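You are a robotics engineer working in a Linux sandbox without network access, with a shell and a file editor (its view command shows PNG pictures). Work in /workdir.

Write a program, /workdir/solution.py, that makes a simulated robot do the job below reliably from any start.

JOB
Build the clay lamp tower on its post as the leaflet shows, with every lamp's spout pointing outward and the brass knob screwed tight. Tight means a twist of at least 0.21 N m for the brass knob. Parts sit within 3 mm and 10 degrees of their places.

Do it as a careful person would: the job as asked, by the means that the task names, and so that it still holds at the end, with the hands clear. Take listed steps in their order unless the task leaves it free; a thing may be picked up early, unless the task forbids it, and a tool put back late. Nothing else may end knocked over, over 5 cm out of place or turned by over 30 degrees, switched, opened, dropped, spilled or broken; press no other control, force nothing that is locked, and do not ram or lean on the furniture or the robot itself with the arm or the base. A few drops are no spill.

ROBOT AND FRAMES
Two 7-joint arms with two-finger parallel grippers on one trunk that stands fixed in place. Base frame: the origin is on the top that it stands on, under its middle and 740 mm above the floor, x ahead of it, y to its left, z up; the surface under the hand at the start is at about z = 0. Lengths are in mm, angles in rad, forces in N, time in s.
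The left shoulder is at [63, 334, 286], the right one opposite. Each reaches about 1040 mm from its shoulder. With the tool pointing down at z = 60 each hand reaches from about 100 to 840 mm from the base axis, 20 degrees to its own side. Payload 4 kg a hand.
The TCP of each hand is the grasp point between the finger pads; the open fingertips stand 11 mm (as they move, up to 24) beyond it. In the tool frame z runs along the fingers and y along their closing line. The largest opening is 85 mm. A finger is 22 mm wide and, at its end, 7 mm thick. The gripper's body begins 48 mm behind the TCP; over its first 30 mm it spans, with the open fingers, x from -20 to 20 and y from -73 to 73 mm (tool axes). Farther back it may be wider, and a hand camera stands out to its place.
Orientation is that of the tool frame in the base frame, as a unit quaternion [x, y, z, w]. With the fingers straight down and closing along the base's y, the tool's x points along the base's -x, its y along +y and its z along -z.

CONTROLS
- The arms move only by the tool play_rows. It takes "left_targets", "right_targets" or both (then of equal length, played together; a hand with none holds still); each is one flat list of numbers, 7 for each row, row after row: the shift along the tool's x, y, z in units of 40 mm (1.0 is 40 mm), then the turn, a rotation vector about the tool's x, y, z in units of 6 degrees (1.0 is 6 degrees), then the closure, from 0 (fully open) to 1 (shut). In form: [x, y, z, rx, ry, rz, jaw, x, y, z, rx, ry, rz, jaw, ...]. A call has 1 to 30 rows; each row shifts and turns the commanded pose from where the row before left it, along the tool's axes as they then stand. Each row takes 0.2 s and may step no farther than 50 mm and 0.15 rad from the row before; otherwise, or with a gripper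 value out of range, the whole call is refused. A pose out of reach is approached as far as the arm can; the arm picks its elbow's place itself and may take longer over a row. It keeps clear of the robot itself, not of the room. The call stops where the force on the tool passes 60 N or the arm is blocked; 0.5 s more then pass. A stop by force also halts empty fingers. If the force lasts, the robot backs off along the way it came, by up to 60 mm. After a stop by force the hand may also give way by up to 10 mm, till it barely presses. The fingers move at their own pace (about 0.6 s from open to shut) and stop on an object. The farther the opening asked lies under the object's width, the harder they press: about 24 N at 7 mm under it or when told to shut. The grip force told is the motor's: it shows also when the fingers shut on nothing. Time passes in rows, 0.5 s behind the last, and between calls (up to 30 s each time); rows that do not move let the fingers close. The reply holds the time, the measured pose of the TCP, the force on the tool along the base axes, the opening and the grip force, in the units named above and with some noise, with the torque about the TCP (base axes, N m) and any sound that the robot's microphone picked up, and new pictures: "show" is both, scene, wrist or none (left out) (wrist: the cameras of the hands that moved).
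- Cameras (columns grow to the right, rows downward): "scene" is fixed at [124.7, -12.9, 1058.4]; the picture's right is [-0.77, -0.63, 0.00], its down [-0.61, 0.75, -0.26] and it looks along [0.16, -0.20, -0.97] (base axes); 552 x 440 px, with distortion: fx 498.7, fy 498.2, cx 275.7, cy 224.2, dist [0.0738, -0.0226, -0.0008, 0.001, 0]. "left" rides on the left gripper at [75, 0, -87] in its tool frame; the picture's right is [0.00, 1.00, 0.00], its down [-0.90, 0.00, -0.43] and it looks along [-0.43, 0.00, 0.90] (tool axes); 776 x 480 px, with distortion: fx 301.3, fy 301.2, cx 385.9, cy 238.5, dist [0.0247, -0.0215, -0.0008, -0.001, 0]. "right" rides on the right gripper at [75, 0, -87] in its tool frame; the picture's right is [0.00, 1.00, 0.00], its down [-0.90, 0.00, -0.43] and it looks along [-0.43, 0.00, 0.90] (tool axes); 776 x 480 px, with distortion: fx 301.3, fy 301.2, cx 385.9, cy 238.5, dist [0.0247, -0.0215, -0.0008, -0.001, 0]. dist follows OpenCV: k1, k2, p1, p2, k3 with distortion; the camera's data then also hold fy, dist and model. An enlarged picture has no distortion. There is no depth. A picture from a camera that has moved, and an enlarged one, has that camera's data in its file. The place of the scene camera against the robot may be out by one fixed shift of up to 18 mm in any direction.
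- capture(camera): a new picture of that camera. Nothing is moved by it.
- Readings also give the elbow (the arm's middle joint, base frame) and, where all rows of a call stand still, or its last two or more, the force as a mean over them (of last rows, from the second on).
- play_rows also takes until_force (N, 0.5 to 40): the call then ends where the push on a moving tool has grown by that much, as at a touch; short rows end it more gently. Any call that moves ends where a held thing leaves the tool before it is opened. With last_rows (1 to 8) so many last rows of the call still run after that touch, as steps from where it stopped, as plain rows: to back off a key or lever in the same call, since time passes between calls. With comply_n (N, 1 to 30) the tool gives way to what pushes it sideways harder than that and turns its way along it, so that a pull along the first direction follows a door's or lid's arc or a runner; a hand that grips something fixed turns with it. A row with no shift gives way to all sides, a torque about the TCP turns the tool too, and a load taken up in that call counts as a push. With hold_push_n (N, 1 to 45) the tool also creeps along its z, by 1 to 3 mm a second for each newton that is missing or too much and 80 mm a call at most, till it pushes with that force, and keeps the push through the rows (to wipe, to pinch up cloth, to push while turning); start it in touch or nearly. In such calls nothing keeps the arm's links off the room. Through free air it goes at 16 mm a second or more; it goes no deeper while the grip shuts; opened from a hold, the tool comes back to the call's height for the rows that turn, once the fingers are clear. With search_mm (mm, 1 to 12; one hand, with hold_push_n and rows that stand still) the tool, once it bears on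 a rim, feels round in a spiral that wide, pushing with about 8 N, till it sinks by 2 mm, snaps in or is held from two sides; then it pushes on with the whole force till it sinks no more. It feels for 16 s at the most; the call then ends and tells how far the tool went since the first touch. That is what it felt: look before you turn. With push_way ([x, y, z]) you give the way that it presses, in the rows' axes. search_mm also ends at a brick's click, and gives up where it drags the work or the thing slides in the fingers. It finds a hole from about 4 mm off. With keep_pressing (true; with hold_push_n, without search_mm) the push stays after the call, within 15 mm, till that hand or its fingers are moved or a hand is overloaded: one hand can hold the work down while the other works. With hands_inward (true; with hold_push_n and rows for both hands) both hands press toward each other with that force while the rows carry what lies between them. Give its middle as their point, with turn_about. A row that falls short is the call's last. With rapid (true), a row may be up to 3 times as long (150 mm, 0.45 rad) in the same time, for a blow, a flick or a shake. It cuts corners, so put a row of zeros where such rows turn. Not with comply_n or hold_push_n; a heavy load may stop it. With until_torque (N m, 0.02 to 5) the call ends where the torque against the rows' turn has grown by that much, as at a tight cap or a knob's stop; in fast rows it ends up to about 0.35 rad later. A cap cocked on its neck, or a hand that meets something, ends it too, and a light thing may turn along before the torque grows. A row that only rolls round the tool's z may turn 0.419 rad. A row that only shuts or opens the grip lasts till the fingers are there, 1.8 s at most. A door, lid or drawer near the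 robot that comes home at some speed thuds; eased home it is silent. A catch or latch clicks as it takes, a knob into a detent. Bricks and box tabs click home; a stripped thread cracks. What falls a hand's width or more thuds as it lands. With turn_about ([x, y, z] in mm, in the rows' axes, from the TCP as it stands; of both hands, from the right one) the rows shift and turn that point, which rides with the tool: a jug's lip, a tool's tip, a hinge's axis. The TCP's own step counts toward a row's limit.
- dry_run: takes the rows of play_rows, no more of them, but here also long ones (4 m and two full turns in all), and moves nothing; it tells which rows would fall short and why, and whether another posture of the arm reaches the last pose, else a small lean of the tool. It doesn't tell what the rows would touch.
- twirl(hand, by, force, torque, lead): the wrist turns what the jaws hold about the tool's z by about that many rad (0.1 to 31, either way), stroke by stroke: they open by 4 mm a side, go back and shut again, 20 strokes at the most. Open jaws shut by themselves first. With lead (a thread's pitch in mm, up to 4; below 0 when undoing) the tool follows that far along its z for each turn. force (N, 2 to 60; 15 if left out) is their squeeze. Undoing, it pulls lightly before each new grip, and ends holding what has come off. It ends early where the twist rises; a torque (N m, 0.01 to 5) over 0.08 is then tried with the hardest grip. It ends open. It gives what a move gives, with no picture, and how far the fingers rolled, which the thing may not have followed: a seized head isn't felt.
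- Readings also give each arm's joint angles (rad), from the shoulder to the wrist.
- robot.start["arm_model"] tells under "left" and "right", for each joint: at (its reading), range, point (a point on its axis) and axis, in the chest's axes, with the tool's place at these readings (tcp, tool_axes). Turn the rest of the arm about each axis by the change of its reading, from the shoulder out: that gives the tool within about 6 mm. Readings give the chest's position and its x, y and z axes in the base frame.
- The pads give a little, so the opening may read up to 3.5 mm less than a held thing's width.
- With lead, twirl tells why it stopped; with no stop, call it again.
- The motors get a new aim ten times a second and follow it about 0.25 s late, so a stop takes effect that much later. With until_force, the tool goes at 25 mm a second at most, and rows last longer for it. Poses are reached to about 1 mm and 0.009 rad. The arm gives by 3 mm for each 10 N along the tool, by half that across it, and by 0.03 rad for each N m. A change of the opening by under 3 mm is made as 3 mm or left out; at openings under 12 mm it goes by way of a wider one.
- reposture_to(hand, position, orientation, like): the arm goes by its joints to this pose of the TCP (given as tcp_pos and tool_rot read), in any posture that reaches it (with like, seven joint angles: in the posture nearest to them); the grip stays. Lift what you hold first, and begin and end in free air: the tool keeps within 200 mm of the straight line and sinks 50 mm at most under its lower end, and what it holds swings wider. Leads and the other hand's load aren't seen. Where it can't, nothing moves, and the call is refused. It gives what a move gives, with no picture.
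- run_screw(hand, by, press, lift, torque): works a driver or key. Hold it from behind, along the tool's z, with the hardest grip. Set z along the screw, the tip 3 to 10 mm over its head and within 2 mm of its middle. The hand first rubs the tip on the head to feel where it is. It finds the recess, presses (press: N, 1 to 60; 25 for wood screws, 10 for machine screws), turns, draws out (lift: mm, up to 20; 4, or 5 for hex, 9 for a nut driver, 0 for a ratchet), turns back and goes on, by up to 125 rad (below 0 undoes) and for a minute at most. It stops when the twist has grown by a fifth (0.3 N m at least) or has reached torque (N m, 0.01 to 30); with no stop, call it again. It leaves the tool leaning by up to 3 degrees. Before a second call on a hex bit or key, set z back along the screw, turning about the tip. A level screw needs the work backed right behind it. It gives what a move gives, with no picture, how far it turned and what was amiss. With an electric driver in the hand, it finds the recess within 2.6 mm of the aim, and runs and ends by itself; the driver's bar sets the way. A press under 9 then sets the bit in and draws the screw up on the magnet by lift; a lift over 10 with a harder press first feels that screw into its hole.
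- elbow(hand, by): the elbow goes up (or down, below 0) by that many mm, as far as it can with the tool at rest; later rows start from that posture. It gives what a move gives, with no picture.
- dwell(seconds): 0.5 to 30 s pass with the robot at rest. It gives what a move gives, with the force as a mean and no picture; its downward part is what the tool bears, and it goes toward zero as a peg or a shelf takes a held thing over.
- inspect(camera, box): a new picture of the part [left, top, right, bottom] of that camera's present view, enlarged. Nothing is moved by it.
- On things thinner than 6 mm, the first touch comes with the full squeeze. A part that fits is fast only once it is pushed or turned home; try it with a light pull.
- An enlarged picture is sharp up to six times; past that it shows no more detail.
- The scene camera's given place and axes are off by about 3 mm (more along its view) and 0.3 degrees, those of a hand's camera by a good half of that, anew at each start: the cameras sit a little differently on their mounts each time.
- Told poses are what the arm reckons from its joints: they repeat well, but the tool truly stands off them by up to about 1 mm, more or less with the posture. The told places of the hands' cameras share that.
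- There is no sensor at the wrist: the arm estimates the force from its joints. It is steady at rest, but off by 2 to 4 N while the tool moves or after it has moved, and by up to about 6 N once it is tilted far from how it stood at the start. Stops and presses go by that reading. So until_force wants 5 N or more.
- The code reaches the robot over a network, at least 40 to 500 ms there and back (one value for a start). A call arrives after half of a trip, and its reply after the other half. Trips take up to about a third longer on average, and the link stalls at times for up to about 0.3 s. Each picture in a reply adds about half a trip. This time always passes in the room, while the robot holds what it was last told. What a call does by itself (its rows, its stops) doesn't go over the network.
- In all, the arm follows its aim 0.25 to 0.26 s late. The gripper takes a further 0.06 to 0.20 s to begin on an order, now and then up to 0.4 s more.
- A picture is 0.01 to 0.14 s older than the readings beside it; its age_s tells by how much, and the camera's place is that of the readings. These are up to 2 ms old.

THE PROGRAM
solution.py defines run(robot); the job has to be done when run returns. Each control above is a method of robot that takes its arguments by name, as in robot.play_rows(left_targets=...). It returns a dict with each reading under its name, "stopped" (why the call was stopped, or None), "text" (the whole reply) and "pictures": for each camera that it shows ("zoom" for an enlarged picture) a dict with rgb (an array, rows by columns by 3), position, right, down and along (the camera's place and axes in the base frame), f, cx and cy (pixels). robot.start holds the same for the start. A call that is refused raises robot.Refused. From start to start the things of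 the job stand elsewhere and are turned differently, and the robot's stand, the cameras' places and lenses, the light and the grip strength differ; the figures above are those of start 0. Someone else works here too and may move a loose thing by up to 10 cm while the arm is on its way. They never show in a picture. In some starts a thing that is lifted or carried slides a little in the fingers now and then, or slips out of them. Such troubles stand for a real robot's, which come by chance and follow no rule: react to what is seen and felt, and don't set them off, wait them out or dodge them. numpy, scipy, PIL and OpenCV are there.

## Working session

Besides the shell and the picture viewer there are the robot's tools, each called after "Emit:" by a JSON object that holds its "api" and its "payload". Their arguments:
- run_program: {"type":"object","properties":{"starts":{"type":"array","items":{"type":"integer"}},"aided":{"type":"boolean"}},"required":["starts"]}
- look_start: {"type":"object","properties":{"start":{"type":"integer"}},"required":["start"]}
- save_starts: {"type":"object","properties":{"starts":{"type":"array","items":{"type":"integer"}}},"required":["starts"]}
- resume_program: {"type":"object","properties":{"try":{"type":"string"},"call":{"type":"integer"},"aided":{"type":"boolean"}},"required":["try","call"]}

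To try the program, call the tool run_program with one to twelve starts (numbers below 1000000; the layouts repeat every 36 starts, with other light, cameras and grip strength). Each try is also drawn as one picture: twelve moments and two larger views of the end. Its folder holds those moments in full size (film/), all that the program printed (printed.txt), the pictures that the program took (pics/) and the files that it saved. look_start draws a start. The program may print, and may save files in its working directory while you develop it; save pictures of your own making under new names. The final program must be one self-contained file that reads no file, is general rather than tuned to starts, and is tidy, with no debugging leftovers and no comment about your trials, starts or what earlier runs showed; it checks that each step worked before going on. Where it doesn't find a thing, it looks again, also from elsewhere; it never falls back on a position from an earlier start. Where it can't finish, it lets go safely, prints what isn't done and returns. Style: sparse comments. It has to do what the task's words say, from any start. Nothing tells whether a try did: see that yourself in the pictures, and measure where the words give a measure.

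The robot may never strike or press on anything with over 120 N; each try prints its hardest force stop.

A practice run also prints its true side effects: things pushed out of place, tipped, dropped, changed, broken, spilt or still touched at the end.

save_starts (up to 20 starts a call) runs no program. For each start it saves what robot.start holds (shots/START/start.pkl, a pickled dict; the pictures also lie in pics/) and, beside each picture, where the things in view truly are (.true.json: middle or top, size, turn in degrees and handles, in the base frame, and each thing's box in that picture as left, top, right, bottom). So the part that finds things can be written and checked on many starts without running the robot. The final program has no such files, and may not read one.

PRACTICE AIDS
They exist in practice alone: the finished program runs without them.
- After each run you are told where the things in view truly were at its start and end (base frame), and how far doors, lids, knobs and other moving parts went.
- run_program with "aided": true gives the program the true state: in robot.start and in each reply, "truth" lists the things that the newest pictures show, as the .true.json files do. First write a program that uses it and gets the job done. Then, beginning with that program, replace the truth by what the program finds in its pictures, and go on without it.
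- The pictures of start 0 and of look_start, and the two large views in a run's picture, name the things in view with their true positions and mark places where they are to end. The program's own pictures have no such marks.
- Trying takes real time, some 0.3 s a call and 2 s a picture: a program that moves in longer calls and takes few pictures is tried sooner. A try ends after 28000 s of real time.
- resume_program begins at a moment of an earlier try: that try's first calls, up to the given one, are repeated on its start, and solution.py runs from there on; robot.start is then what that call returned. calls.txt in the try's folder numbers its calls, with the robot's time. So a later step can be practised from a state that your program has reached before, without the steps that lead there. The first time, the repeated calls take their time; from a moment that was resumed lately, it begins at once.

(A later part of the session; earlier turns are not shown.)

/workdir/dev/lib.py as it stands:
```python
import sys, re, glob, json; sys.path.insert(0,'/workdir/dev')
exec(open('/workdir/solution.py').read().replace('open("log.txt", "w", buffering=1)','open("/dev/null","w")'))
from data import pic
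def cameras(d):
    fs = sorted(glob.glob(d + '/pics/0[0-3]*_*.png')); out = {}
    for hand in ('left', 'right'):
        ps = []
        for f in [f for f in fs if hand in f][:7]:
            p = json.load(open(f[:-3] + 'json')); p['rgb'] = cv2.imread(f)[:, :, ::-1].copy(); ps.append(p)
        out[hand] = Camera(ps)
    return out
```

```bash
cd /workdir; cat src/50_job.py
```

```text
# ---------------------------------------------------------------- the job

HIGH, STAND_OFF, KNOB_REST, SEATED = 325.0, 70.0, 183.0, 3.5
GUARD, TWIST, PITCH, ATTEMPTS = 9.0, 0.32, 1.0, 7
OFFSETS = np.array([(x, y, z) for x in range(-200, 201, 50) for y in range(-200, 201, 50) for z in (0, 50) if np.hypot(x, y) < 230], float)


class Job:
    def __init__(self, robot):
        self.robot, self.table = robot, Table()
        self.arms = [Arm(robot, hand) for hand in ("left", "right")]
        self.active, self.centre = None, (self.arms[0].at[:2, 3] + self.arms[1].at[:2, 3]) / 2
        self.stack, self.done, self.post_heading, self.jammed = FOOT.height, [], 0.0, False

    def other(self, arm):
        return self.arms[arm is self.arms[0]]

    def room(self, arm, without=None, slack=0):
        """With a part in hand the room is a little wider, so that a plan once begun still fits."""
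        return Room(self.table, arm, self.other(arm), without or arm.held, 2 if arm.held else slack)

    def todo(self):
        steps = list(STEPS)
        for thing in self.done:
            steps.remove(thing.kind)
        return steps

    # ------------------------------------------------------------ looking

    def post_at(self, arm, ahead, aside):
        """A pose high over the work, with the hand straight down and the camera ahead."""
        point = np.array([np.clip(self.centre[0], 300, 400) + ahead, self.centre[1] + arm.side * aside]) - arm.base
        least = 340 if arm.base[1] - arm.wall < 200 else 220
        return pose([*(arm.base + unit(point) * np.clip(np.linalg.norm(point), least, 570)), HIGH], tool_axes(0.0))

    def cross(self, arm, goal):
        """Takes an empty hand up and over to a high pose."""
        arm.rise(HOVER)
        for height in (HIGH, HIGH, 295, HOVER):
            routes = Routes(arm, arm.joints, shifted(arm.at, UP * (height - arm.at[2, 3])), goal[None])
            path = routes.paths[0, :Routes.ACROSS]
            if np.isfinite(routes.cost[0]) and arm.can_follow(path):
                return arm.go(path)
            arm.raise_elbow()
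        note("   reposture", arm.hand, arm.joints, arm.at[:3, 3], goal[:3, 3], routes.cost)  # dev
        arm.move(shifted(arm.at, UP * (HIGH - arm.at[2, 3])), 25)
        arm.read(self.robot.reposture_to(hand=arm.hand, position=goal[:3, 3].tolist(), like=[0, 0.3, 0, 1.6, 0, 1.2, 0],
                                         orientation=Rotation.from_matrix(goal[:3, :3]).as_quat().tolist()))

    def park(self, arm):
        goal = self.post_at(arm, -80, max(470, 520 - self.centre[1]) if arm.side > 0 else 470)
        if apart(arm.at, goal) > 10:
            self.cross(arm, goal)
            arm.raise_elbow()

    def begin(self):
        """Turns the cameras to the work and finds its middle."""
        for arm in self.arms:
            arm.rise(HIGH)
        for arm in self.arms:
            arm.pictures = [self.robot.start["pictures"][arm.hand], arm.picture()]
            self.cross(arm, pose([400, arm.at[1, 3], HIGH], tool_axes(0.0)))
            arm.raise_elbow()
            arm.pictures.append(arm.picture())
            arm.camera = Camera(arm.pictures)
        views = [View(arm.camera, picture) for arm in self.arms for picture in arm.pictures[1:]]
        for self.centre, _ in spots(FOOT, mosaic([(view, view.showing(FOOT.colours)) for view in views], 15), 1):
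            note("centre", self.centre)  # dev
            self.arms[1].wall = self.centre[1] - 610

    def survey(self, shift=0.0):
        """Pictures the whole table and finds every loose part anew."""
        for arm in sorted(self.arms, key=lambda arm: -arm.side * (arm.at[1, 3] - self.centre[1])):
            arm.set_jaw(FULL_OPENING)
            self.park(arm)
        views = []
        for arm in self.arms:
            pictures = []
            for ahead, aside in ((130, 390), (130, 110), (-80, 110), (-80, 390)):
                self.cross(arm, self.post_at(arm, ahead + shift, aside - abs(shift)))
                pictures.append(arm.picture())
            if not self.table.things:
                arm.camera = Camera(arm.pictures + pictures)
            views += [View(arm.camera, picture) for picture in pictures]
            self.park(arm)
        self.active, self.table.things = None, [thing for thing in self.table.things if thing.placed and self.done]
        if self.done:
            self.table.find_tower(views)
            for lamp in [thing for thing in self.done if thing.kind in LAMPS and self.table.is_gone(thing, views)]:
                self.done.remove(lamp)
                self.table.things.remove(lamp)
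        self.table.find(views)
        self.table.chart(views)
        self.arms[1].wall = self.table.wall
        report(self, views)  # dev
        if not self.table.all(FOOT):
            raise Trouble("the foot was not found")

    def study(self, arm, thing, count):
        """Enlarged views of a thing from places near the hand where the fingers and their load don't hide it."""
        wide, room, start, views = arm.view(), self.room(arm), arm.at, []
        free = (~(wide.hidden | wide.cover(arm.held.pieces if arm.held else ()))).astype(np.float32)
        points = thing.pieces[:, ::4].reshape(-1, 3)
        score = np.nan_to_num(sample(free, wide.project(points - OFFSETS[:, None])[0])).mean(1)
        sight = thing.middle - wide.frame[:3, 3] - OFFSETS
        score -= np.linalg.norm(OFFSETS * [1, 1, 3], axis=1) / 2000 + 0.6 * (1 + unit(sight)[:, 2])
        goals, shape = shifted(np.broadcast_to(start, (len(OFFSETS), 4, 4)), OFFSETS), hand_shape(arm.jaw - PLAY)
        for _ in range(count):
            paths = between(arm.at, goals, 6)
            cost, _, places = strain(arm, arm.joints, paths)
            for i in np.argsort(0.1 * cost - score)[:np.isfinite(cost).sum()]:
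                if room.clear(paths[i], places[i], shape) and arm.can_follow(paths[i]):
                    arm.go(goals[i])
                    score += np.minimum(np.linalg.norm((OFFSETS - OFFSETS[i])[:, :2], axis=1), 150) / 400
                    note("   look", thing.kind.name, OFFSETS[i])  # dev
                    break
            views.append(arm.view(thing))
        return views

    def look_down(self, point, distances):
        """Brings either camera over the point, or short of it by one of the distances."""
        goals = pose([0, 0, HOVER], tool_axes(AZIMUTHS, 0.3))
        goals[:, :2, 3] = point[:2] - (goals @ self.arms[0].mount)[:, :2, 3]
        goals = np.concatenate([shifted(goals, -distance * unit(goals[:, :3, 0] * [1, 1, 0])) for distance in distances])
        return self.reach(goals, FULL_OPENING - PLAY)[0]

    def examine(self, thing):
        """Finds out closely how a loose part lies."""
        views = self.study(self.look_down(thing.middle, (0, 120)), thing, 2)
        sights = self.table.sights(thing, views)
        thing.pose, misfit, seen = locate(thing.kind, thing.middle, heading(thing.pose), sights, self.table.gauge(thing))
        check(self, "examine", thing, misfit, seen, views)  # dev
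        if misfit > 1.2 or seen < 20:
            raise Trouble(f"the {thing.kind.name} is not where it was")

    def confirm(self, arm, thing):
        """Makes sure that the part still lies before the fingers; gives the view and the pose that it shows."""
        view = arm.view(thing)
        sights = self.table.sights(thing, [view])
        frame, misfit, seen = best_of(*fit(thing.kind, thing.pose, sights, [3, 3, 100, 1e9, 1e9, 2e4], (8, 6, 4, 3)))
        check(self, "confirm d%s r%s" % change(thing.pose, frame, arm.at[:3, :3]), Thing(thing.kind, frame, [thing]), misfit, seen, [view])  # dev
        if seen > 8 and (misfit > 1.4 or apart(frame, thing.pose) > 4):
            raise Trouble(f"the {thing.kind.name} has been moved")
        return view, frame

    def follow(self, arm):
        """Finds out how the part sits in the fingers by now; tells whether that could be seen."""
        thing = arm.held
        if not arm.holds():
            raise Trouble(f"the {thing.kind.name} is not in the fingers")
        view = arm.view(thing)
        frame, match = arm.imprint.follow(view, thing.pose)
        followed(self, arm, view, frame, match)  # dev
        if match > 0.35:
            arm.grip, thing.pose = np.linalg.inv(arm.at) @ frame, frame
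        return match > 0.35

    # ------------------------------------------------------------ the tower

    @property
    def top(self):
        """The highest part of the tower that stands out enough to be measured."""
        return [thing for thing in self.table.all(FOOT) + self.done if thing.kind in (FOOT, *TIERS)][-1]

    @property
    def post(self):
        return self.table.all(POST)[0]

    def measure_tower(self, arm, count):
        """Finds the tower closely by its top part and the lamps on that."""
        top = joined([self.top] + [lamp for lamp in self.done if lamp.kind in LAMPS and lamp.pose[2, 3] > self.top.pose[2, 3]])
        views = self.study(arm, top, count)
        frame, misfit, seen = best_of(*fit(top.kind, top.pose, self.table.sights(top, views), ON_LEVEL))
        check(self, "tower d%s r%.1f" % ((frame - top.pose)[:3, 3], np.degrees(wrap(heading(frame) - heading(top.pose)))), Thing(top.kind, frame, top.parts), misfit, seen, views)  # dev
        if seen >= 20 and misfit <= 1.3:
            self.table.move_tower(top, frame)
        elif seen >= 20 or not arm.held or apart(frame, top.pose) > 8:
            raise Trouble("the tower is not where it was")

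    def measure_post(self):
        """Finds the heading of the square post from straight above."""
        arm = self.look_down(self.post.middle, (0,))
        self.measure_tower(arm, 1)
        goal = shifted(arm.at, (self.post.pose - arm.at @ arm.mount @ pose(arm.camera.offset))[:3, 3] * [1, 1, 0])
        arm.go([goal, shifted(goal, UP * (235 - goal[2, 3]))])
        view = arm.view(self.post)
        square, clearness = view.square_near(self.post.pose[:3, 3] + UP * POST_TOP, 9)
        post_truth(self, view, square, clearness)  # dev
        if clearness < 1.3:
            raise Trouble("the post's square was not made out")
        self.post_heading = heading(square)

    def seats(self, kind):
        """All the poses in which the part would be in its place."""
        if kind in LAMPS:
            tier = self.table.all(TIERS[LAMPS.index(kind)])[0]
            rings = tier.pose @ pose([[*seat, RING_TOP - PEG] for seat in tier.kind.seats], spin(np.arctan2(*tier.kind.seats.T[::-1])))
            return np.array([ring for ring in rings if all(apart(ring, thing.pose) > 25 for thing in self.done if thing.kind is kind)])
        bearings = self.post_heading + np.arange(4) * np.pi / 2 if kind in TIERS else np.arange(12) * np.pi / 6
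        seats = pose([*self.post.pose[:2, 3], KNOB_REST if kind is KNOB else self.stack], spin(bearings))
        return seats if kind.flip is None else np.concatenate([seats, seats @ kind.flip])

    def accept(self, thing):
        """Counts the part as built in if it sits in one of its places."""
        seats = self.seats(thing.kind)
        seat, frame = seats[apart(seats, thing.pose).argmin()], thing.kind.plain(thing.pose)
        askew = abs(wrap(heading(frame) - heading(seat))) if thing.kind in LAMPS else 0
        if apart(frame, seat) < 4 and max(askew, tilt(frame)) < rad(7):
            thing.pose, thing.placed = pose(seat[:3, 3], spin(heading(frame))), True
            self.done.append(thing)
            self.stack += thing.kind.height * (thing.kind not in LAMPS)
        return thing.placed

    def verify(self, arm, thing):
        """Looks at a part that has just been let go. A bead, which does not show against the clay, was felt going home."""
        if thing.kind.flip is None:
            views = self.study(arm, thing, 1)
            frame, misfit, seen = best_of(*fit(thing.kind, thing.pose, self.table.sights(thing, views), NEARLY_LEVEL))
            check(self, "verify d%s r%s" % change(thing.pose, frame, np.eye(3)), Thing(thing.kind, frame, thing.parts), misfit, seen, views)  # dev
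            if misfit > 1.2:
                return False
            thing.pose = frame
        return self.accept(thing)

    # ------------------------------------------------------------ handling

    def take_over(self, arm):
        if self.active is not arm and self.active:
            self.park(self.active)
        self.active = arm

    def reach(self, goals, width, without=None):
        """Brings either empty hand over one of the tool poses."""
        def effort(arm):
            return awkward(arm, goals).min() + np.linalg.norm(goals[0, :2, 3] - arm.base) / 500 + 0.5 * (arm is not self.active)

        for arm in sorted(self.arms, key=effort):
            self.take_over(arm)
            arm.raise_elbow()
            found = plan_reach(arm, self.room(arm, without), goals, width)
            if found:
                arm.set_jaw(width + PLAY)
                arm.go(found[1])
                return arm, found[0]
        raise Trouble("no arm gets there")

    def free_spots(self, thing):
        """A few places near the work where the part can be set down with room round it."""
        heights, radius = stamp(self.table.ground, self.table.pieces(thing)), np.abs(thing.kind.pieces[..., :2]).max()
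        flat = (heights == self.table.level) & (cv2.morphologyEx(heights, cv2.MORPH_GRADIENT, disc(2)) == 0)
        space = cv2.distanceTransform(flat.astype(np.uint8), cv2.DIST_L2, 5) * CELL - radius
        away = np.min([np.linalg.norm(CELLS - [np.clip(self.centre[0], 350, 390), self.centre[1] + side], axis=-1) for side in (-240, 240)], 0)
        score = np.minimum(space, 45) - away / 10 - np.linalg.norm(CELLS - thing.middle[:2], axis=-1) / 50
        score[space < 8] = -np.inf
        for arm in self.arms:
            score -= 40 * ramp(np.linalg.norm(CELLS - arm.base, axis=-1), 330, 230)
        for _ in range(5):
            cell = np.unravel_index(score.argmax(), score.shape)
            if np.isfinite(score[cell]):
                yield np.r_[CELLS[cell], heights[cell]]
                score[np.linalg.norm(CELLS - CELLS[cell], axis=-1) < 110] = -np.inf

    def choose(self, thing):
        """A plan to pick the part up for its place, or else to set it down better. What goes on the post must stand first."""
        ready = thing.kind in LAMPS or tilt(thing.pose) < 0.01
        rooms = lambda slack=0: [self.room(arm, thing, slack) for arm in self.arms]
        dump_state(self, thing)  # dev
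        for limit in (6, np.inf):
            plan = plan_fetch(self.arms, rooms(), thing, self.seats(thing.kind), self.active) if ready else plan_shift(self.arms, rooms(), thing, self.active)
            if plan and plan.cost < limit:
                return plan
            self.take_over(None)
        plan = plan_shift(self.arms, rooms(), thing, None) or plan_shift(self.arms, rooms(2), thing, None)
        if not plan:
            raise Trouble(f"there is no way to take the {thing.kind.name}")
        return plan

    def descend(self, arm, goal, what):
        """Lowers the open fingers round a part."""
        arm.go(shifted(goal, UP * 45), 15)
        if not arm.move(goal, 5, until_force=GUARD) and arm.at[2, 3] > goal[2, 3] + 2:
            self.table.mishaps.append(goal)
            raise Trouble(f"the fingers met something on the way to the {what}")

    def fetch(self, thing, plan):
        kind, arm, goal = thing.kind, plan.arm, thing.pose @ plan.grip
        note("plan", kind.name, arm.hand, "cost %.1f" % plan.cost, "direct" if plan.direct else "SHIFT w%d" % plan.width, describe(thing, plan.grip))  # dev
        self.take_over(arm)
        arm.set_jaw(plan.width + PLAY)
        arm.go(plan.path)
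        arm.go(shifted(goal, UP * STAND_OFF), 30)
        self.confirm(arm, thing)
        self.descend(arm, goal, kind.name)
        view, thing.pose = self.confirm(arm, thing)
        arm.imprint, arm.origin = Imprint(view, thing, arm.at), thing.pose
        imprinted(arm, view, thing)  # dev
        arm.set_jaw(kind.width - 8)
        note("   gripped", arm.opening, arm.squeeze, arm.at[:3, 3] - goal[:3, 3], arm.force)  # dev
        if not kind.width - 5 < arm.opening < max(plan.width, kind.width) + 5 or arm.squeeze < 5:
            self.table.mishaps.append(goal)
            raise Trouble(f"the fingers missed the {kind.name}")
        arm.held, arm.grip, centre = thing, np.linalg.inv(arm.at) @ thing.pose, np.mean(kind.band) * UP[None]
        arm.grip[1, 3] += (apply(np.linalg.inv(plan.grip), centre) - apply(arm.grip, centre))[0, 1]
        arm.go(shifted(arm.at, UP * 20), 8)
        arm.rise(HOVER)

    def aim_for(self, arm, targets, cost=0.0):
        """Carries the part over the best of the targets and tells which that is."""
        plan = lambda: plan_reach(arm, self.room(arm), targets @ np.linalg.inv(arm.grip), max(arm.held.kind.width, arm.opening), cost)
        found = plan() or arm.raise_elbow() or plan()
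        if found:
            arm.go(found[1])
            return found[0]

    def release(self, arm):
        arm.set_jaw(max(arm.held.kind.width, round(arm.opening)) + PLAY)
        arm.held = None
        arm.go(shifted(arm.at, UP * 25), 8)
        arm.rise(HOVER)

    def lower(self, arm, target, entry, press, searches=0):
        """Lowers the part to the target, whose mouth lies `entry` higher; tells by how much it stopped short."""
        goal = target @ np.linalg.inv(arm.grip)
        for height, step in ((entry + 30, 30), (entry + 14, 8), (entry + 6, 4)):
            if arm.at[2, 3] > goal[2, 3] + height:
                arm.go(shifted(goal, UP * height), step)
        note("   over the mouth", arm.at[:3, 3] - goal[:3, 3], np.degrees(turn_of(arm.at[:3, :3] @ goal[:3, :3].T)), arm.force)  # dev
        for search in range(searches + 1):
            if search:
                goal = shifted(goal, arm.feel_for_hole() * [1, 1, 0])
                note("   searched", arm.at[:3, 3] - (target @ np.linalg.inv(arm.grip))[:3, 3], arm.force)  # dev
            for height, step in ((entry - 3, 2), (5, 5), (-press, 1.5)):
                if arm.at[2, 3] > goal[2, 3] + height + 1 and not arm.move(shifted(goal, UP * height), step, until_force=GUARD):
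                    break
            note("   lowered", arm.at[:3, 3] - goal[:3, 3], np.degrees(turn_of(arm.at[:3, :3] @ goal[:3, :3].T)), arm.force, arm.opening)  # dev
            short = arm.at[2, 3] - goal[2, 3]
            if short < SEATED or short > entry + 4 or not arm.holds():
                break
        return short

    def deliver(self, arm):
        """Puts the held part in its place and lets go; tells whether it came to that."""
        thing, kind = arm.held, arm.held.kind
        for attempt in range(3):
            if self.aim_for(arm, self.seats(kind)) is None:
                return False
            self.measure_tower(arm, 1 if kind in LAMPS else 2)
            for _ in range(3):
                index, before = self.aim_for(arm, self.seats(kind)), thing.pose
                if index is None or not self.follow(arm):
                    return False
                if abs(tilt(thing.pose) - tilt(before)) < rad(3):
                    break
            seat = self.seats(kind)[index]
            entry = PEG if kind in LAMPS else STUD_TIP - kind.plain(seat)[2, 3]
            short = self.lower(arm, seat, entry, 0 if kind in (*LAMPS, KNOB) else 3, kind in (*TIERS, KNOB))
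            if not arm.holds() and short > entry - 8:
                raise Trouble(f"the {kind.name} left the fingers")
            if short < SEATED or not arm.holds():
                self.release(arm)
                thing.pose = kind.plain(seat)
                return True
            arm.rise(HOVER)
        return False

    def set_down(self, arm):
        """Puts the held part on a free spot, upright if it can, or else back where it lay."""
        thing, target = arm.held, arm.origin
        self.follow(arm)
        tools, cost = (part[0] for part in ways_down(thing.kind, np.linalg.inv(arm.grip)[None], arm.opening))
        rests, cost = pose(axes=spin(AZIMUTHS))[:, None] @ tools @ arm.grip, np.tile(cost, len(AZIMUTHS))
        spots = np.reshape(list(self.free_spots(thing)), (-1, 3))
        rests = np.reshape([shifted(rests, spot) for spot in spots], (-1, 4, 4))
        cost = (cost + 0.4 * np.arange(len(spots))[:, None]).ravel()
        index = self.aim_for(arm, np.concatenate([rests, [target]]), np.r_[cost, 20])
        if index is None:
            raise Trouble(f"there is no place to set the {thing.kind.name} down")
        target = rests[index] if index < len(rests) else target
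        note("   set down at", target[:3, 3], "tilt %.0f" % np.degrees(tilt(target)))  # dev
        self.follow(arm)
        self.lower(arm, target, 8, 1)
        self.release(arm)
        thing.pose = thing.kind.plain(target)

    def recover(self):
        """Sets down what is still held and takes the hands up."""
        for arm in self.arms:
            arm.read(self.robot.dwell(seconds=0.5))
            if arm.holds():
                arm.rise(HOVER)
                self.set_down(arm)
            arm.held = None
            if arm.at[2, 3] < HOVER - 3:
                arm.set_jaw(min(max(arm.jaw, arm.opening + PLAY), FULL_OPENING))
                arm.rise(HOVER)

    def close_in(self, thing, grips):
        """Puts the open fingers round a part that is on the post."""
        goals = lambda: pose([*self.post.pose[:2, 3], thing.pose[2, 3]]) @ grips
        arm, _ = self.reach(goals(), thing.kind.width, thing)
        self.measure_tower(arm, 2)
        arm, index = self.reach(goals(), thing.kind.width, thing)
        self.descend(arm, goals()[index], thing.kind.name)
        return arm

    def feel_for_bead(self, kind):
        """A bead that has fallen onto the post does not show against the clay; the fingers can tell."""
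        bead, (grips, cost) = Thing(kind, self.seats(kind)[0]), grips_of(kind)
        arm = self.close_in(bead, grips[cost < 0.5])
        arm.held, arm.grip = bead, np.linalg.inv(arm.at) @ bead.pose
        arm.set_jaw(kind.width - 8)
        found = arm.holds()
        self.release(arm)
        if found:
            bead.pose = self.seats(kind)[0]
            self.table.things.append(bead)
        return found and self.accept(bead)

    def add(self, attempt):
        """Builds in the next part; of several alike, the one that lies worst goes first."""
        kind = self.todo()[0]
        loose = [thing for thing in self.table.all(kind) if not thing.placed]
        if not loose:
            if kind.flip is not None and attempt and self.feel_for_bead(kind):
                return
            raise Trouble(f"no {kind.name} was found")
        thing = sorted(loose, key=lambda thing: -tilt(thing.pose) - 4 * (thing.middle[2] > 45))[attempt // 2 % len(loose)]
        for _ in range(5):
            if kind in TIERS:
                self.measure_post()
            self.examine(thing)
            if self.accept(thing):
                return
            plan = self.choose(thing)
            self.fetch(thing, plan)
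            if not (plan.direct and self.deliver(plan.arm)):
                self.set_down(plan.arm)
            elif self.verify(plan.arm, thing):
                return
        raise Trouble(f"the {kind.name} would not go into its place")

    def twirl(self, arm, by, **options):
        reply = arm.read(self.robot.twirl(hand=arm.hand, by=by, force=15, lead=np.sign(by) * PITCH, **options))
        note("   twirl", reply["stopped"], arm.at[:3, 3] - self.post.pose[:3, 3], arm.opening, arm.force, reply.get("fingers rolled"))  # dev
        arm.aim, arm.jaw = arm.at, None
        return "torque" in (reply["stopped"] or "")

    def tighten(self, attempt):
        """Screws the knob down until the twist is there, and looks whether it has come down onto the tier."""
        knob, home = self.table.all(KNOB)[0], self.stack - KNOB.height
        knob.pose[2, 3] = home
        arm = self.close_in(knob, pose(UP * (8 + fingertip(KNOB.width)), tool_axes(AZIMUTHS)))
        if attempt and self.jammed:
            self.twirl(arm, -2 * np.pi)
        tight = any(self.twirl(arm, 31, torque=TWIST) for _ in range(5))
        arm.set_jaw(KNOB.width + PLAY)
        arm.go(shifted(arm.at, UP * 25), 8)
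        arm.rise(HOVER)
        views = self.study(arm, knob, 2)
        frame, misfit, seen = best_of(*fit(KNOB, knob.pose, self.table.sights(knob, views), UPRIGHT))
        check(self, "tight %s" % frame[:3, 3], Thing(KNOB, frame, knob.parts), misfit, seen, views)  # dev
        self.jammed = tight and misfit < 1.2 and frame[2, 3] > home + 3.5
        if self.jammed or not tight:
            raise Trouble("the knob did not go down tight")

    def insist(self, step):
        """Does a step; after trouble it tidies up, looks at the whole table again and starts the step anew."""
        for attempt in range(ATTEMPTS):
            try:
                if attempt:
                    self.recover()
                    self.survey((-40, 0, 40)[attempt % 3])
                return step(attempt)
            except (Trouble, self.robot.Refused) as trouble:
                print(f"Trouble: {trouble}")
                note("TROUBLE", trouble)  # dev
                failure = trouble
        raise failure

    def build(self):
        self.begin()
        self.insist(lambda attempt: attempt or self.survey())
        if ONLY_LOOK: return look_only(self)  # dev
        for _ in range(2 * len(STEPS)):
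            if not self.todo():
                self.insist(self.tighten)
                if not self.todo():
                    return
            self.insist(self.add)
            note("DONE", self.done[-1].kind.name, "real %.0f" % (time.time() - _state["t0"]), "rss", peak())  # dev
        raise Trouble("parts keep coming out of their places")


def run(robot):
    robot = watch(robot)  # dev
    job = Job(robot)
    try:
        job.build()
    except (Trouble, robot.Refused) as trouble:
        left = [kind.name for kind in job.todo()] + ["tightening the knob"]
        print(f"Not finished, as {trouble}. Still to do: {', '.join(left)}.")
    try:
        job.recover()
        job.take_over(None)
    except (Trouble, robot.Refused) as trouble:
        print(f"The hands could not be taken aside: {trouble}.")
```

```bash
cd /workdir; cat src/30_vision.py
```

```text
# ---------------------------------------------------------------- pictures

WAYS = ring_of(32).astype(np.float32)
FREE = np.array([0.01, 0.01, 0.01, 2, 2, 2])
ROUGH = np.array([1, 1, 1, 200, 200, 200])
UPRIGHT = np.array([0.01, 0.01, 0.01, 1e9, 1e9, 2])
NEARLY_LEVEL = np.array([0.05, 0.05, 3, 3e3, 3e3, 2])
ON_LEVEL = np.array([0.01, 0.01, 30, 1e9, 1e9, 2])


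def ramp(value, low, high):
    return np.clip((value - low) / (high - low), 0, 1)


def sample(image, pixels):
    flat = pixels.reshape(-1, pixels.shape[-2], 2).astype(np.float32)
    parts = [cv2.remap(image, flat[i:i + 30000], None, cv2.INTER_LINEAR, borderValue=(np.nan,) * 4)
             for i in range(0, len(flat), 30000)]
    return np.concatenate(parts).reshape(pixels.shape[:-1] + image.shape[2:])


def lens_of(picture):
    return np.array([picture["f"], picture.get("fy", picture["f"])]), np.array([picture["cx"], picture["cy"]])


def frame_of(picture):
    axes = np.column_stack([picture[name] for name in ("right", "down", "along")])
    return pose(picture["position"], Rotation.from_matrix(axes).as_matrix())


def straightened(picture):
    (fx, fy), (cx, cy) = lens_of(picture)
    lens = np.array([[fx, 0, cx], [0, fy, cy], [0, 0, 1]])
    return cv2.undistort(picture["rgb"].astype(np.float32), lens, np.array(picture.get("dist", np.zeros(5)), float))


class Camera:
    """A hand camera. Its white comes from the table, its true place on the mount from the open fingertips."""

    def __init__(self, pictures):
        self.focal, self.centre = lens_of(pictures[0])
        images = np.array([straightened(picture) for picture in pictures])
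        self.size = np.array(images.shape[2:0:-1])
        logs = np.log(images[:, :int(self.centre[1]):4, ::4].reshape(-1, 3) + 6)
        self.white = np.median(logs[(np.ptp(logs, axis=1) < 0.33) & (logs[:, 1] > np.median(logs[:, 1]) - 0.3)], axis=0)
        (left, row_a), (right, row_b) = (self.fingertip(images.max(0).mean(2), side) for side in (-1, 1))
        ahead = 123.7 * (1 - 0.6825 / (right - left))
        self.offset = np.array([(left + right) / 2 * (ahead - 123.7), 17.3 - (row_a + row_b) / 2 * (116.8 - ahead), ahead])

    def fingertip(self, grey, side):
        def edge(profile):
            drop = np.maximum(-np.diff(profile), 0)
            peak = np.argmax(drop[3:-6] > 0.45 * drop.max()) + 3
            near = peak + drop[peak:peak + 3].argmax() + np.arange(-3, 4)
            return np.average(near + 0.5, weights=drop[near] ** 2 + 1e-6)

        column, row = (self.centre + self.focal * [side * 0.395, 0.15]).round().astype(int)
        top = row - 16 + edge(grey[row - 16:row + 20, column - 2:column + 3].mean(1))
        column, row = ([self.centre[0], top] + self.focal * [side * 0.345, 0.11]).round().astype(int)
        columns = column + side * np.arange(-16, 20)
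        inner = columns[0] + side * edge(grey[row - 3:row + 4, columns].mean(0))
        return ([inner, top] - self.centre) / self.focal


class View:
    """A picture sorted by colour, with its camera's pose."""

    def __init__(self, camera, picture):
        self.rgb, self.frame = straightened(picture), frame_of(picture) @ pose(camera.offset)
        self.focal, self.centre = lens_of(picture)
        red, green, blue = np.moveaxis(np.log(cv2.GaussianBlur(self.rgb, (0, 0), 0.8) + 6) - camera.white, 2, 0)
        hue, depth = np.degrees(np.arctan2(green - blue, red - green)), np.hypot(red - green, green - blue)
        black = ((depth < 0.3) & (red < -0.4)) | (red < -2.1)
        black[:max(0, int(self.centre[1] + 0.045 * self.focal[1]))] = False
        black = cv2.morphologyEx(black.astype(np.uint8), cv2.MORPH_OPEN, np.ones((5, 5)))
        self.hidden = cv2.dilate(black | (self.rgb.max(2) == 0), np.ones((3, 3))) > 0
        colours = {"red": ramp(depth, 0.35, 0.55) * ramp(hue, 18, 10) * (hue > -50),
                   "clay": ramp(depth, 0.33, 0.53) * ramp(hue, 10, 18) * ramp(hue, 48, 40),
                   "gold": ramp(depth, 0.42, 0.62) * ramp(hue, 52, 62) * (hue < 110),
                   "wood": (depth > 0.15) & (depth < 0.5) & (hue > 35) & (hue < 80),
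                   "table": (depth < 0.2) & (red > -0.9)}
        self.tint = np.where((depth < 0.17) & (red > -0.6) & ~self.hidden, green - blue, np.float32(np.nan))
        self.colours = {name: cv2.morphologyEx(share.astype(np.float32), cv2.MORPH_CLOSE, np.ones((3, 3)))
                        for name, share in colours.items()}

    def project(self, points):
        local = ((points - self.frame[:3, 3]) @ self.frame[:3, :3]).astype(np.float32)
        depth = np.maximum(local[..., 2], 1)
        return (local[..., :2] / depth[..., None] * self.focal + self.centre).astype(np.float32), depth

    def cover(self, pieces):
        mask = np.zeros(self.hidden.shape, np.uint8)
        for piece in pieces:
            pixels, depth = self.project(piece)
            if depth.min() > 20:
                cv2.fillConvexPoly(mask, cv2.convexHull(pixels.round().astype(np.int32)), 1)
        margin = 2 * int(1 + self.focal[0] / 250) + 1
        return cv2.dilate(mask, np.ones((margin, margin))) > 0

    def showing(self, colours, covered=()):
        """The share of those colours in each pixel; unknown behind the hand and the given pieces."""
        share = np.minimum(sum(self.colours[colour] for colour in colours), 1)
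        return np.where(self.hidden | self.cover(covered), np.float32(np.nan), share)

    def edge_field(self):
        """For each pixel a vector that tells how clear an edge runs there, and which way."""
        down, right = np.gradient(cv2.GaussianBlur(np.sqrt(self.rgb + 25), (0, 0), 2), axis=(0, 1))
        energy = (right ** 2 + down ** 2).sum(2, keepdims=True)
        field = np.dstack([(right ** 2 - down ** 2).sum(2), (2 * right * down).sum(2)])
        return (field / (energy + 12 * np.median(energy) + 0.004)).astype(np.float32)

    def square_near(self, point, side, cell=0.15):
        """The level square whose sides show the sharpest edges: its pose, and how far it stands out from other headings."""
        grid = np.stack(np.meshgrid(*[np.arange(-70, 71) * cell] * 2, [0], indexing="ij"), -1)[:, :, 0]
        half, found = round(side / 2 / cell), []
        for frame in pose(point, spin(rad(np.arange(90)))):
            image = np.log(np.nan_to_num(sample(self.rgb, self.project(apply(frame, grid))[0])) + 20)
            image, score = cv2.GaussianBlur(image, (0, 0), 1), 0
            for axis, size in enumerate([(2 * half, 1), (1, 2 * half)]):
                edge = np.sqrt(np.linalg.norm(cv2.blur(np.gradient(image, axis=axis), size), axis=-1))
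                score = score + np.roll(edge, half, axis) + np.roll(edge, -half, axis)
            score = score[half:-half, half:-half]
            found.append((score.max(), frame @ pose(grid[half:-half, half:-half].reshape(-1, 3)[score.argmax()])))
        scores = np.array([score for score, _ in found])
        return found[scores.argmax()][1], scores.max() / np.median(scores)

    def outline(self, kind, poses):
        """For each pose, piece and way in the picture: the outermost point, and whether no other piece covers it."""
        points = apply(poses[:, None], kind.pieces)
        extent = self.project(points)[0] @ WAYS.T
        rim = np.take_along_axis(points, extent.argmax(2)[..., None], 2)
        beyond = (self.project(rim)[0] + 2.5 * WAYS) @ WAYS.T
        return rim, ~(beyond[:, :, :, None] <= extent.max(2)[:, None, None]).all(-1).any(-1)

    def gaps(self, kind, poses, shown, reach):
        """How far (mm) the colour's edge lies outside the outline, with the points and their outward ways."""
        rim, bare = self.outline(kind, poses)
        pixels, depth = self.project(rim)
        scale = depth / self.focal[0]
        steps = np.maximum(reach / scale, 2.5)[..., None] * np.linspace(-1, 1, 16, dtype=np.float32)
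        share = sample(shown, pixels[..., None, :] + steps[..., None] * WAYS[:, None])
        index = np.cumsum(np.nan_to_num(share - 0.5) - 1e-4, -1).argmax(-1)[..., None]
        inner, outer = (np.take_along_axis(share, np.minimum(index + i, 15), -1)[..., 0] for i in (0, 1))
        found = np.take_along_axis(steps, index, -1)[..., 0]
        found += (steps[..., 1] - steps[..., 0]) * np.clip((inner - 0.5) / np.maximum(inner - outer, 0.01), 0, 1)
        valid = bare & np.isfinite(found + share[..., 7] + share[..., 8])
        if reach <= 4:
            across = np.nan_to_num(found)[..., None] + np.linspace(-2.5, 2.5, 9, dtype=np.float32)
            rgb = sample(self.rgb, pixels[..., None, :] + across[..., None] * WAYS[:, None])
            inner, outer = rgb[..., :1, :], rgb[..., -1:, :]
            way = inner - outer
            way -= 0.7 * unit(outer) * (way * unit(outer)).sum(-1, keepdims=True)
            blend = np.clip(((rgb - outer) * way).sum(-1) / (((inner - outer) * way).sum(-1) + 1), 0, 1)
            found = found + np.nan_to_num(blend.sum(-1) - 4.5) * 0.625
        normal = WAYS @ self.frame[:3, :2].T - (((pixels - self.centre) / self.focal) * WAYS).sum(-1)[..., None] * self.frame[:3, 2]
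        stretch = np.linalg.norm(normal, axis=-1)
        flat = lambda a: a.reshape((len(poses), -1) + a.shape[3:])
        return [flat(a) for a in (np.where(valid, found * scale / stretch, 0), valid, rim, normal / stretch[..., None], scale)]


def fit(kind, poses, sights, stiffness=FREE, reaches=(12, 10, 8, 6, 4, 3), axes=np.eye(3)):
    """Moves a batch of poses until their outlines lie on the edges seen; `stiffness` holds them along `axes`.

    Gives the poses, their mean misfit in mm and how many outline points were seen."""
    poses, moved = np.array(poses).reshape(-1, 4, 4), 0
    basis = np.kron(np.eye(2), axes)
    hold = basis @ np.diag(stiffness) @ basis.T
    for reach in reaches:
        gap, valid, rim, normal, scale = (np.concatenate(a, 1) for a in zip(*[view.gaps(kind, poses, shown, reach) for view, shown in sights]))
        middle = apply(poses, kind.middle)
        slope = np.concatenate([normal, np.cross(rim - middle, normal)], -1)
        weight = valid / (1 + (3 * gap / reach) ** 2) / (0.3 + scale ** 2)
        weighted = np.swapaxes(slope * weight[..., None], 1, 2)
        step = np.linalg.solve(weighted @ slope + hold, weighted @ gap[..., None] - hold @ (moved + np.zeros((len(poses), 6, 1))))
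        moved, step = moved + step, step[..., 0]
        poses[:, :3, :3] = turn(step[:, 3:]) @ poses[:, :3, :3]
        poses[:, :3, 3] = middle[:, 0] + step[:, :3] - poses[:, :3, :3] @ kind.middle[0]
    left = np.minimum(np.abs(gap - (slope @ step[..., None])[..., 0]) + 3 * (np.abs(gap) > 0.9 * np.maximum(reach, 2.5 * scale)), 3)
    weight = valid / (0.3 + scale ** 2)
    return poses, ((left * weight).sum(1) + 3) / (weight.sum(1) + 1), valid.sum(1)


def best_of(poses, misfit, seen):
    best = misfit.argmin()
    return poses[best], misfit[best], seen[best]


def bore_axes(kind, middle, views):
    """A bead's outline hardly shows how it leans, but the dark mouth of its bore does: its axes, and how clear that is."""
    lean, bearing = (grid.ravel() for grid in np.meshgrid(rad(np.arange(0, 91, 2)), rad(np.arange(0, 360, 3))))
    axes, score = spin(bearing) @ turn(np.outer(lean, [0, 1, 0])), 0
    for view in views:
        facing = axes[:, :, 2] @ unit(view.frame[:3, 3] - middle)
        mouths = pose(middle + np.sign(facing)[:, None] * axes[:, :, 2] * kind.height / 2, axes)
        image = np.where(view.hidden, np.float32(np.nan), np.log(view.rgb[..., 0] + 20))
        ring = lambda radius: sample(image, view.project(apply(mouths, np.column_stack([radius * ring_of(24), np.zeros(24)])))[0])
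        for width in (0.7, 1.8):
            step = np.nan_to_num(np.clip(ring(BORE + width) - ring(BORE - width), -0.3, 0.3))
            score = score + step.mean(1) * (np.abs(facing) > 0.3) / 0.6
    return axes[score.argmax()], score.max()


def locate(kind, middle, bearing, sights, support=lambda frame: (0, True)):
    """The way in which the part most likely rests with its middle near a point: pose, misfit, points seen.

    `support` tells how far a pose is above what it would rest on, and whether anything props it."""
    def leans(frame):
        return tilt(frame) > rad(8 if support(frame)[1] else 28)

    def settled(poses, stiffness):
        frame, misfit, seen = best_of(*fit(kind, poses, sights, stiffness, (8, 6, 4, 4, 3, 3)))
        for _ in range(2):
            if abs(support(frame)[0]) > 0.05:
                frame = shifted(frame, -UP * support(frame)[0])
                frame, misfit, seen = best_of(*fit(kind, frame, sights, stiffness + 1e9 * np.eye(6)[2], (10, 6, 4, 3)))
        return kind.plain(frame), misfit, seen

    turns = pose(axes=spin(np.arange(18) * np.pi / 9 if kind.period > np.pi else np.zeros(1)))
    found = []
    for lean in (None, *kind.rests):
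        stiffness = UPRIGHT if lean is None else FREE
        axes = spin(np.arange(12) * np.pi / 6 if lean else np.array([bearing])) @ turn([0, lean or 0, 0])
        poses, misfit, _ = fit(kind, pose(middle - axes @ kind.middle[0], axes), sights, np.maximum(stiffness, FREE * ROUGH), (14, 12, 8, 6))
        frame, misfit, seen = settled(poses[misfit.argsort()[:2], None] @ turns, stiffness)
        if lean is None or leans(frame) and tilt(frame) < kind.rests[-1] + rad(25):
            found.append((misfit if lean is None else 1.2 * misfit + 0.05, (frame, misfit, seen)))
    best = min(found, key=lambda entry: entry[0])[1]
    for _ in range(3 * (kind.flip is not None)):
        middle = apply(best[0], kind.middle)[0]
        axes, clearness = bore_axes(kind, middle, [view for view, _ in sights])
        axes = axes if leans(pose(middle - axes @ kind.middle[0], axes)) else np.eye(3)
        note("   bore %.2f tilt %.0f" % (clearness, np.degrees(tilt(axes))), middle) if sights[0][0].focal[0] > 500 else 0  # dev
        if clearness > 0.9:
            best = settled(pose(middle - axes @ kind.middle[0], axes), np.maximum(UPRIGHT, 1e9 * np.eye(6)[5]))
    return best


class Imprint:
    """The edges that a picture shows on a part, pinned to its surface, by which it is followed in the fingers."""

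    SPREAD = np.array([2.0, 0.5, 2.0, 0.015, 0.12, 0.04])

    def __init__(self, view, thing, frame):
        field, self.random = view.edge_field(), np.random.default_rng(0)
        rows, columns = np.nonzero(view.cover(thing.pieces) & ~view.hidden & (np.linalg.norm(field, axis=2) > 0.35))
        pixels = self.random.permutation(np.column_stack([columns, rows]))[:900]
        camera = np.linalg.inv(thing.pose) @ view.frame
        rays = np.column_stack([(pixels - view.centre) / view.focal, np.ones(len(pixels))]) @ camera[:3, :3].T
        depth = np.min([self.depths(piece, camera[:3, 3], rays) for piece in thing.kind.pieces], axis=0)
        hit = np.isfinite(depth)
        self.points, self.edges = camera[:3, 3] + rays[hit] * depth[hit, None], field[pixels[hit, 1], pixels[hit, 0]]
        closing = frame[:3, 1] @ thing.pose[:3, :3]
        self.pivot = pose(np.mean(thing.kind.band) * UP, spin(np.arctan2(-closing[0], closing[1])))

    @staticmethod
    def depths(piece, origin, rays):
        """How far along each ray it meets or grazes the piece."""
        faces = ConvexHull(piece).equations
        slope, height = rays @ faces[:, :3].T + 1e-9, faces[:, :3] @ origin + faces[:, 3]
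        (near, far), (nearer, farther) = ((np.where(slope < 0, (margin - height) / slope, 0).max(1),
                                           np.where(slope > 0, (margin - height) / slope, 1e4).min(1)) for margin in (0, 1))
        return np.where(near < far, near, np.where(nearer < farther, (nearer + farther) / 2, np.inf))

    def follow(self, view, frame):
        """The pose near `frame` at which the edges match best, and how well they do (0 to 1)."""
        def poses(moves):
            return frame @ self.pivot @ pose(moves[:, :3], turn(moves[:, 3:])) @ np.linalg.inv(self.pivot)

        field, found = view.edge_field(), []
        for share, blurs in ((0.15, (1.5, 1, 1, 0.5, 0.5, 0.5)), (1, (6, 5, 4, 3, 3, 2, 2, 1, 1, 0.5, 0.5, 0.5))):
            best, spread = np.zeros(6), np.diag((share * self.SPREAD) ** 2)
            for blur in blurs:
                moves = np.vstack([best, self.random.multivariate_normal(best, spread, 500)])
                seen = sample(cv2.GaussianBlur(field, (0, 0), blur * view.focal[0] / 600), view.project(apply(poses(moves), self.points))[0])
                score = np.nansum(seen * self.edges, (1, 2)) / ((self.edges ** 2).sum() + 1) - 0.004 * ((moves / self.SPREAD) ** 2).sum(1)
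                elite = moves[np.argsort(-score)[:40]]
                best, spread = elite[0], 1.5 * np.cov(elite.T)
            found.append((score.max(), best))
        score, best = max(found, key=lambda entry: entry[0])
        return poses(best[None])[0], score
```

```bash
cd /workdir; cat dev/harness.py dev/whole.py dev/diag.py; cat /tmp/ed.py; ls my/states runs | head -80
```

```text
"""Runs the job's planning on a kinematic stand-in for the robot."""
exec(open('/workdir/dev/lib.py').read())
KINDS={k.name:k for k in (FOOT,POST,*STEPS)}
LOG=[]
def note(*a): LOG.append(' '.join(str(x) for x in a))
dump_state=check=imprinted=lambda *a,**k:None
class Fake:
    class Refused(Exception): pass
    def __init__(s,S):
        s.start=pickle.load(open(f'/workdir/shots/{S}/start.pkl','rb')); s.arms={h:Arm(s,h) for h in ('left','right')}; s.rows=0; s.worst=1e9; s.width=0
    def reply(s):
        r={'stopped':None,'text':''}
        for h,a in s.arms.items():
            r.update({f'{h}_tcp_pos':a.at[:3,3],f'{h}_tool_rot':Rotation.from_matrix(a.at[:3,:3]).as_quat(),f'{h}_joint angles':a.joints,f'{h}_wrist_force':[0,0,0],f'{h}_torque':[0,0,0],f'{h}_opening':a.opening,f'{h}_finger_force':a.squeeze})
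        return r
    def dry_run(s,**k): return {'text':''}
    def dwell(s,**k): return s.reply()
    def play_rows(s,**k):
        for h,a in s.arms.items():
            if h+'_targets' in k:
                P=[a.at]
                for r in np.reshape(k[h+'_targets'],(-1,7)): P.append(P[-1]@pose(r[:3]*40,turn(r[3:6]*rad(6))))
                ang,pl,miss=a.follow(a.joints,np.array(P)[None]); a.joints=ang[0,-1]; a.at=P[-1]; s.rows+=len(P)+2
                if h=='right': s.worst=min(s.worst,pl[0,:,3,1].min())
                over=np.maximum(ang[0]-a.limits[:,1],a.limits[:,0]-ang[0]).max(0)
                if over.max()>0.02 or miss.max()>5: note('LIMIT',h,over.argmax()+1,'%.2f %.0f'%(over.max(),miss.max()))
                o=85*(1-r[6]); w=s.width; a.opening,a.squeeze=(w,25) if abs(o-(w-8))<0.1 else (o,0)
        return s.reply()
    def elbow(s,hand,by):
        a=s.arms[hand]; q=a.joints
        for _ in range(80):
            _,ax,pt=a.forward(q[None]); J=np.concatenate([np.cross(ax[0],a.at[:3,3]-pt[0])/1000,ax[0]],1); n=np.linalg.svd(J.T)[2][-1]
            c=[a.follow(q+d*n,a.at[None,None])[0][0,-1] for d in (0.05,-0.05)]
            z=a.forward(np.array(c+[q]))[2][:,3,2]; i=z.argmax()
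            if i==2 or (c[i]>a.limits[:,1]).any() or (c[i]<a.limits[:,0]).any(): break
            q=c[i]
        a.joints=q; return s.reply()
    def reposture_to(s,hand,position,orientation,like):
        a=s.arms[hand]; goal=pose(position,Rotation.from_quat(orientation).as_matrix()); best=None
        for j1 in (-1,0,1):
          for j7 in (-2,0,2):
            q=np.array(like,float); q[0]=j1; q[6]=j7; q=wrap(a.follow(q,between(a.forward(q[None])[0][0],goal,15)[None])[0][0,-1])
            if best is None or np.linalg.norm(q-like)<np.linalg.norm(best-like): best=q
        a.joints,a.at=best,goal; return s.reply()
def fall(thing,table):
    k,P=thing.kind,thing.kind.plain(thing.pose); t=np.degrees(tilt(P)); mid=apply(P,k.middle)[0]
    new=0 if t<32 else 90 if k not in LAMPS else 50 if t<115 else 180
    if t>0.01:
        R=turn(unit(np.cross(UP,P[:3,2]) if t<179.9 else np.array([1.,0,0]))*rad(new-t))@P[:3,:3]
        if not new: R=spin(heading(R))
        P=pose(mid-R@k.middle[0],R)
    pts=apply(P,k.pieces.reshape(-1,3)); P[2,3]-=(pts[:,2]-table.level[cells(pts)]).min(); thing.pose=k.plain(P)
class Sim(Job):
    def examine(s,thing):
        s.study(s.look_down(thing.middle,(0,120)),thing,2); s.robot.width=thing.kind.width
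    def study(s,arm,thing,count): return []
    def confirm(s,arm,thing): return None,thing.pose
    def follow(s,arm): return True
    def measure_tower(s,arm,count): pass
    def measure_post(s):
        arm=s.look_down(s.post.middle,(0,)); arm.go(shifted(arm.at,UP*-27)); s.post_heading=heading(s.post.pose)
    def verify(s,arm,thing): return s.accept(thing)
    def set_down(s,arm):
        th=arm.held; Job.set_down(s,arm); fall(th,s.table)
Imprint=lambda *a:None
def load(S,f=None):
    st=pickle.load(open(f or f'/workdir/my/states/{S}.pkl','rb'))
    job=Sim(Fake(S)); t=job.table; t.ground,t.level=(cv2.imdecode(st[k],-1).astype('f4')/10 for k in ('ground','level')); t.wall=st['wall']
    for n,P,placed in st['things']:
        th=Thing(KINDS[n],P); th.placed=placed; t.things.append(th)
    job.centre=st['centre']; job.arms[1].wall=t.wall; job.done=[t.things[i] for i in st['done']]; job.stack=st['stack']; job.post_heading=st['post_heading']
    for a,b,q,P in zip(job.arms,job.robot.arms.values(),st['joints'],st['at']): a.joints=b.joints=q; a.at=a.aim=b.at=P
    job.thing=t.things[st['thing']] if st['thing'] is not None else None
    return job
def build_to(job,n):
    for kind in STEPS[len(job.done):n]:
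        loose=[th for th in job.table.all(kind) if not th.placed]
        th=max(loose,key=lambda th:tilt(th.pose)); th.pose=kind.plain(job.seats(kind)[0]); assert job.accept(th)
exec(open('/workdir/dev/harness.py').read())
for S in map(int,sys.argv[1:]):
    job=load(S); LOG.clear(); t0=time.time()
    for th in job.table.things:
        if th.kind in LAMPS and tilt(th.pose)<rad(11): fall(th,job.table)
    try:
        while job.todo():
            for attempt in range(7):
                try: job.add(attempt); break
                except Trouble as e: note('TROUBLE',e); job.recover(); job.take_over(None)
            else: raise Trouble('gave up')
        knob=job.table.all(KNOB)[0]; job.close_in(knob,pose(UP*(8+fingertip(KNOB.width)),tool_axes(AZIMUTHS))); job.recover(); job.take_over(None)
    except Trouble as e: note('FAILED',e)
    print('==',S,'rows',job.robot.rows,'elbow to wall %.0f'%(job.robot.worst-job.table.wall),'%.0fs'%(time.time()-t0))
    for l in LOG:
        m=re.search(r'cost ([\d.]+)',l)
        if re.search('TROUBLE|FAILED|LIMIT|SHIFT|reposture|set down',l) or m and float(m[1])>6: print('  ',l[:170],flush=True)
exec(open('/workdir/dev/harness.py').read())
def diag(S,name,near):
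    job=load(S); kind=KINDS[name]; build_to(job,STEPS.index(kind))
    th=min(job.table.all(kind),key=lambda t:np.linalg.norm(t.middle[:2]-near))
    print('==',S,name,th.middle,'tilt %.0f'%np.degrees(tilt(th.pose)),'axis',th.pose[:3,2]*10,'x',th.pose[:3,0]*10,'lowest',th.pieces[...,2].min())
    shape,(grips,cost)=hand_shape(kind.width),grips_of(kind); picks=th.pose@grips
    for arm in job.arms:
        room=job.room(arm,th); ok=np.isfinite(cost+slant(picks)); n0=ok.sum()
        free=np.zeros_like(ok); free[ok]=np.isfinite(room.crowding(picks[ok],shape))
        reach=np.isfinite(awkward(arm,picks)); both=free&reach
        out=[arm.hand,'grips',n0,'free',free.sum(),'reach',(ok&reach).sum(),'both',both.sum()]
        if both.any():
            idx=np.flatnonzero(both)[::max(1,both.sum()//150)]; P=picks.reshape(-1,4,4)[idx]
            r=Routes(arm,arm.joints,arm.at,P); f=np.isfinite(r.cost)
            out+=['routes',f.sum(),'of',len(P),'clear',sum(r.clear(i,room,shape) for i in np.flatnonzero(f))]
        print(*out)
    return job,th
if __name__=='__main__':
    for a in [(0,'yellow lamp',(374,-322)),(8,'red lamp',(136,322)),(15,'brass knob',(151,-277)),(24,'brass knob',(166,-185)),(33,'brass knob',(300,-607)),(22,'red lamp',(234,470)),(3,'brass knob',(343,-555))]: diag(*a)
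def sub(path, a, b, n=1):
    s = open(path).read()
    assert s.count(a) >= 1, (path, a)
    open(path, 'w').write(s.replace(a, b) if n == 0 else s.replace(a, b, n))
def span(path, a, b, new):
    s = open(path).read(); i = s.index(a); j = s.index(b, i) if b else len(s)
    open(path, 'w').write(s[:i] + new + s[j:])
G,P,V,A,T,L,J,D = ('/workdir/src/'+n for n in ('10_geom.py','15_parts.py','30_vision.py','20_arm.py','35_table.py','40_plan.py','50_job.py','05_dev.py'))
my/states:
13.pkl
15.pkl
2.pkl
22.pkl
24.pkl
25.pkl
28.pkl
30.pkl
31.pkl
33.pkl
5.pkl
8.pkl

runs:
002_start1
004_start14
005_start35
006_start35
007_start3
008_start0
008_start15
008_start16
008_start22
008_start24
008_start28
008_start31
008_start33
008_start34
008_start35
008_start5
008_start8
009_start0
010_start0
010_start3
010_start35
011_start0
011_start14
011_start22
011_start3
011_start35
011_start5
012_start5
013_start5
014_start13
014_start15
014_start2
014_start22
014_start24
014_start25
014_start28
014_start30
014_start31
014_start33
014_start5
014_start8
```

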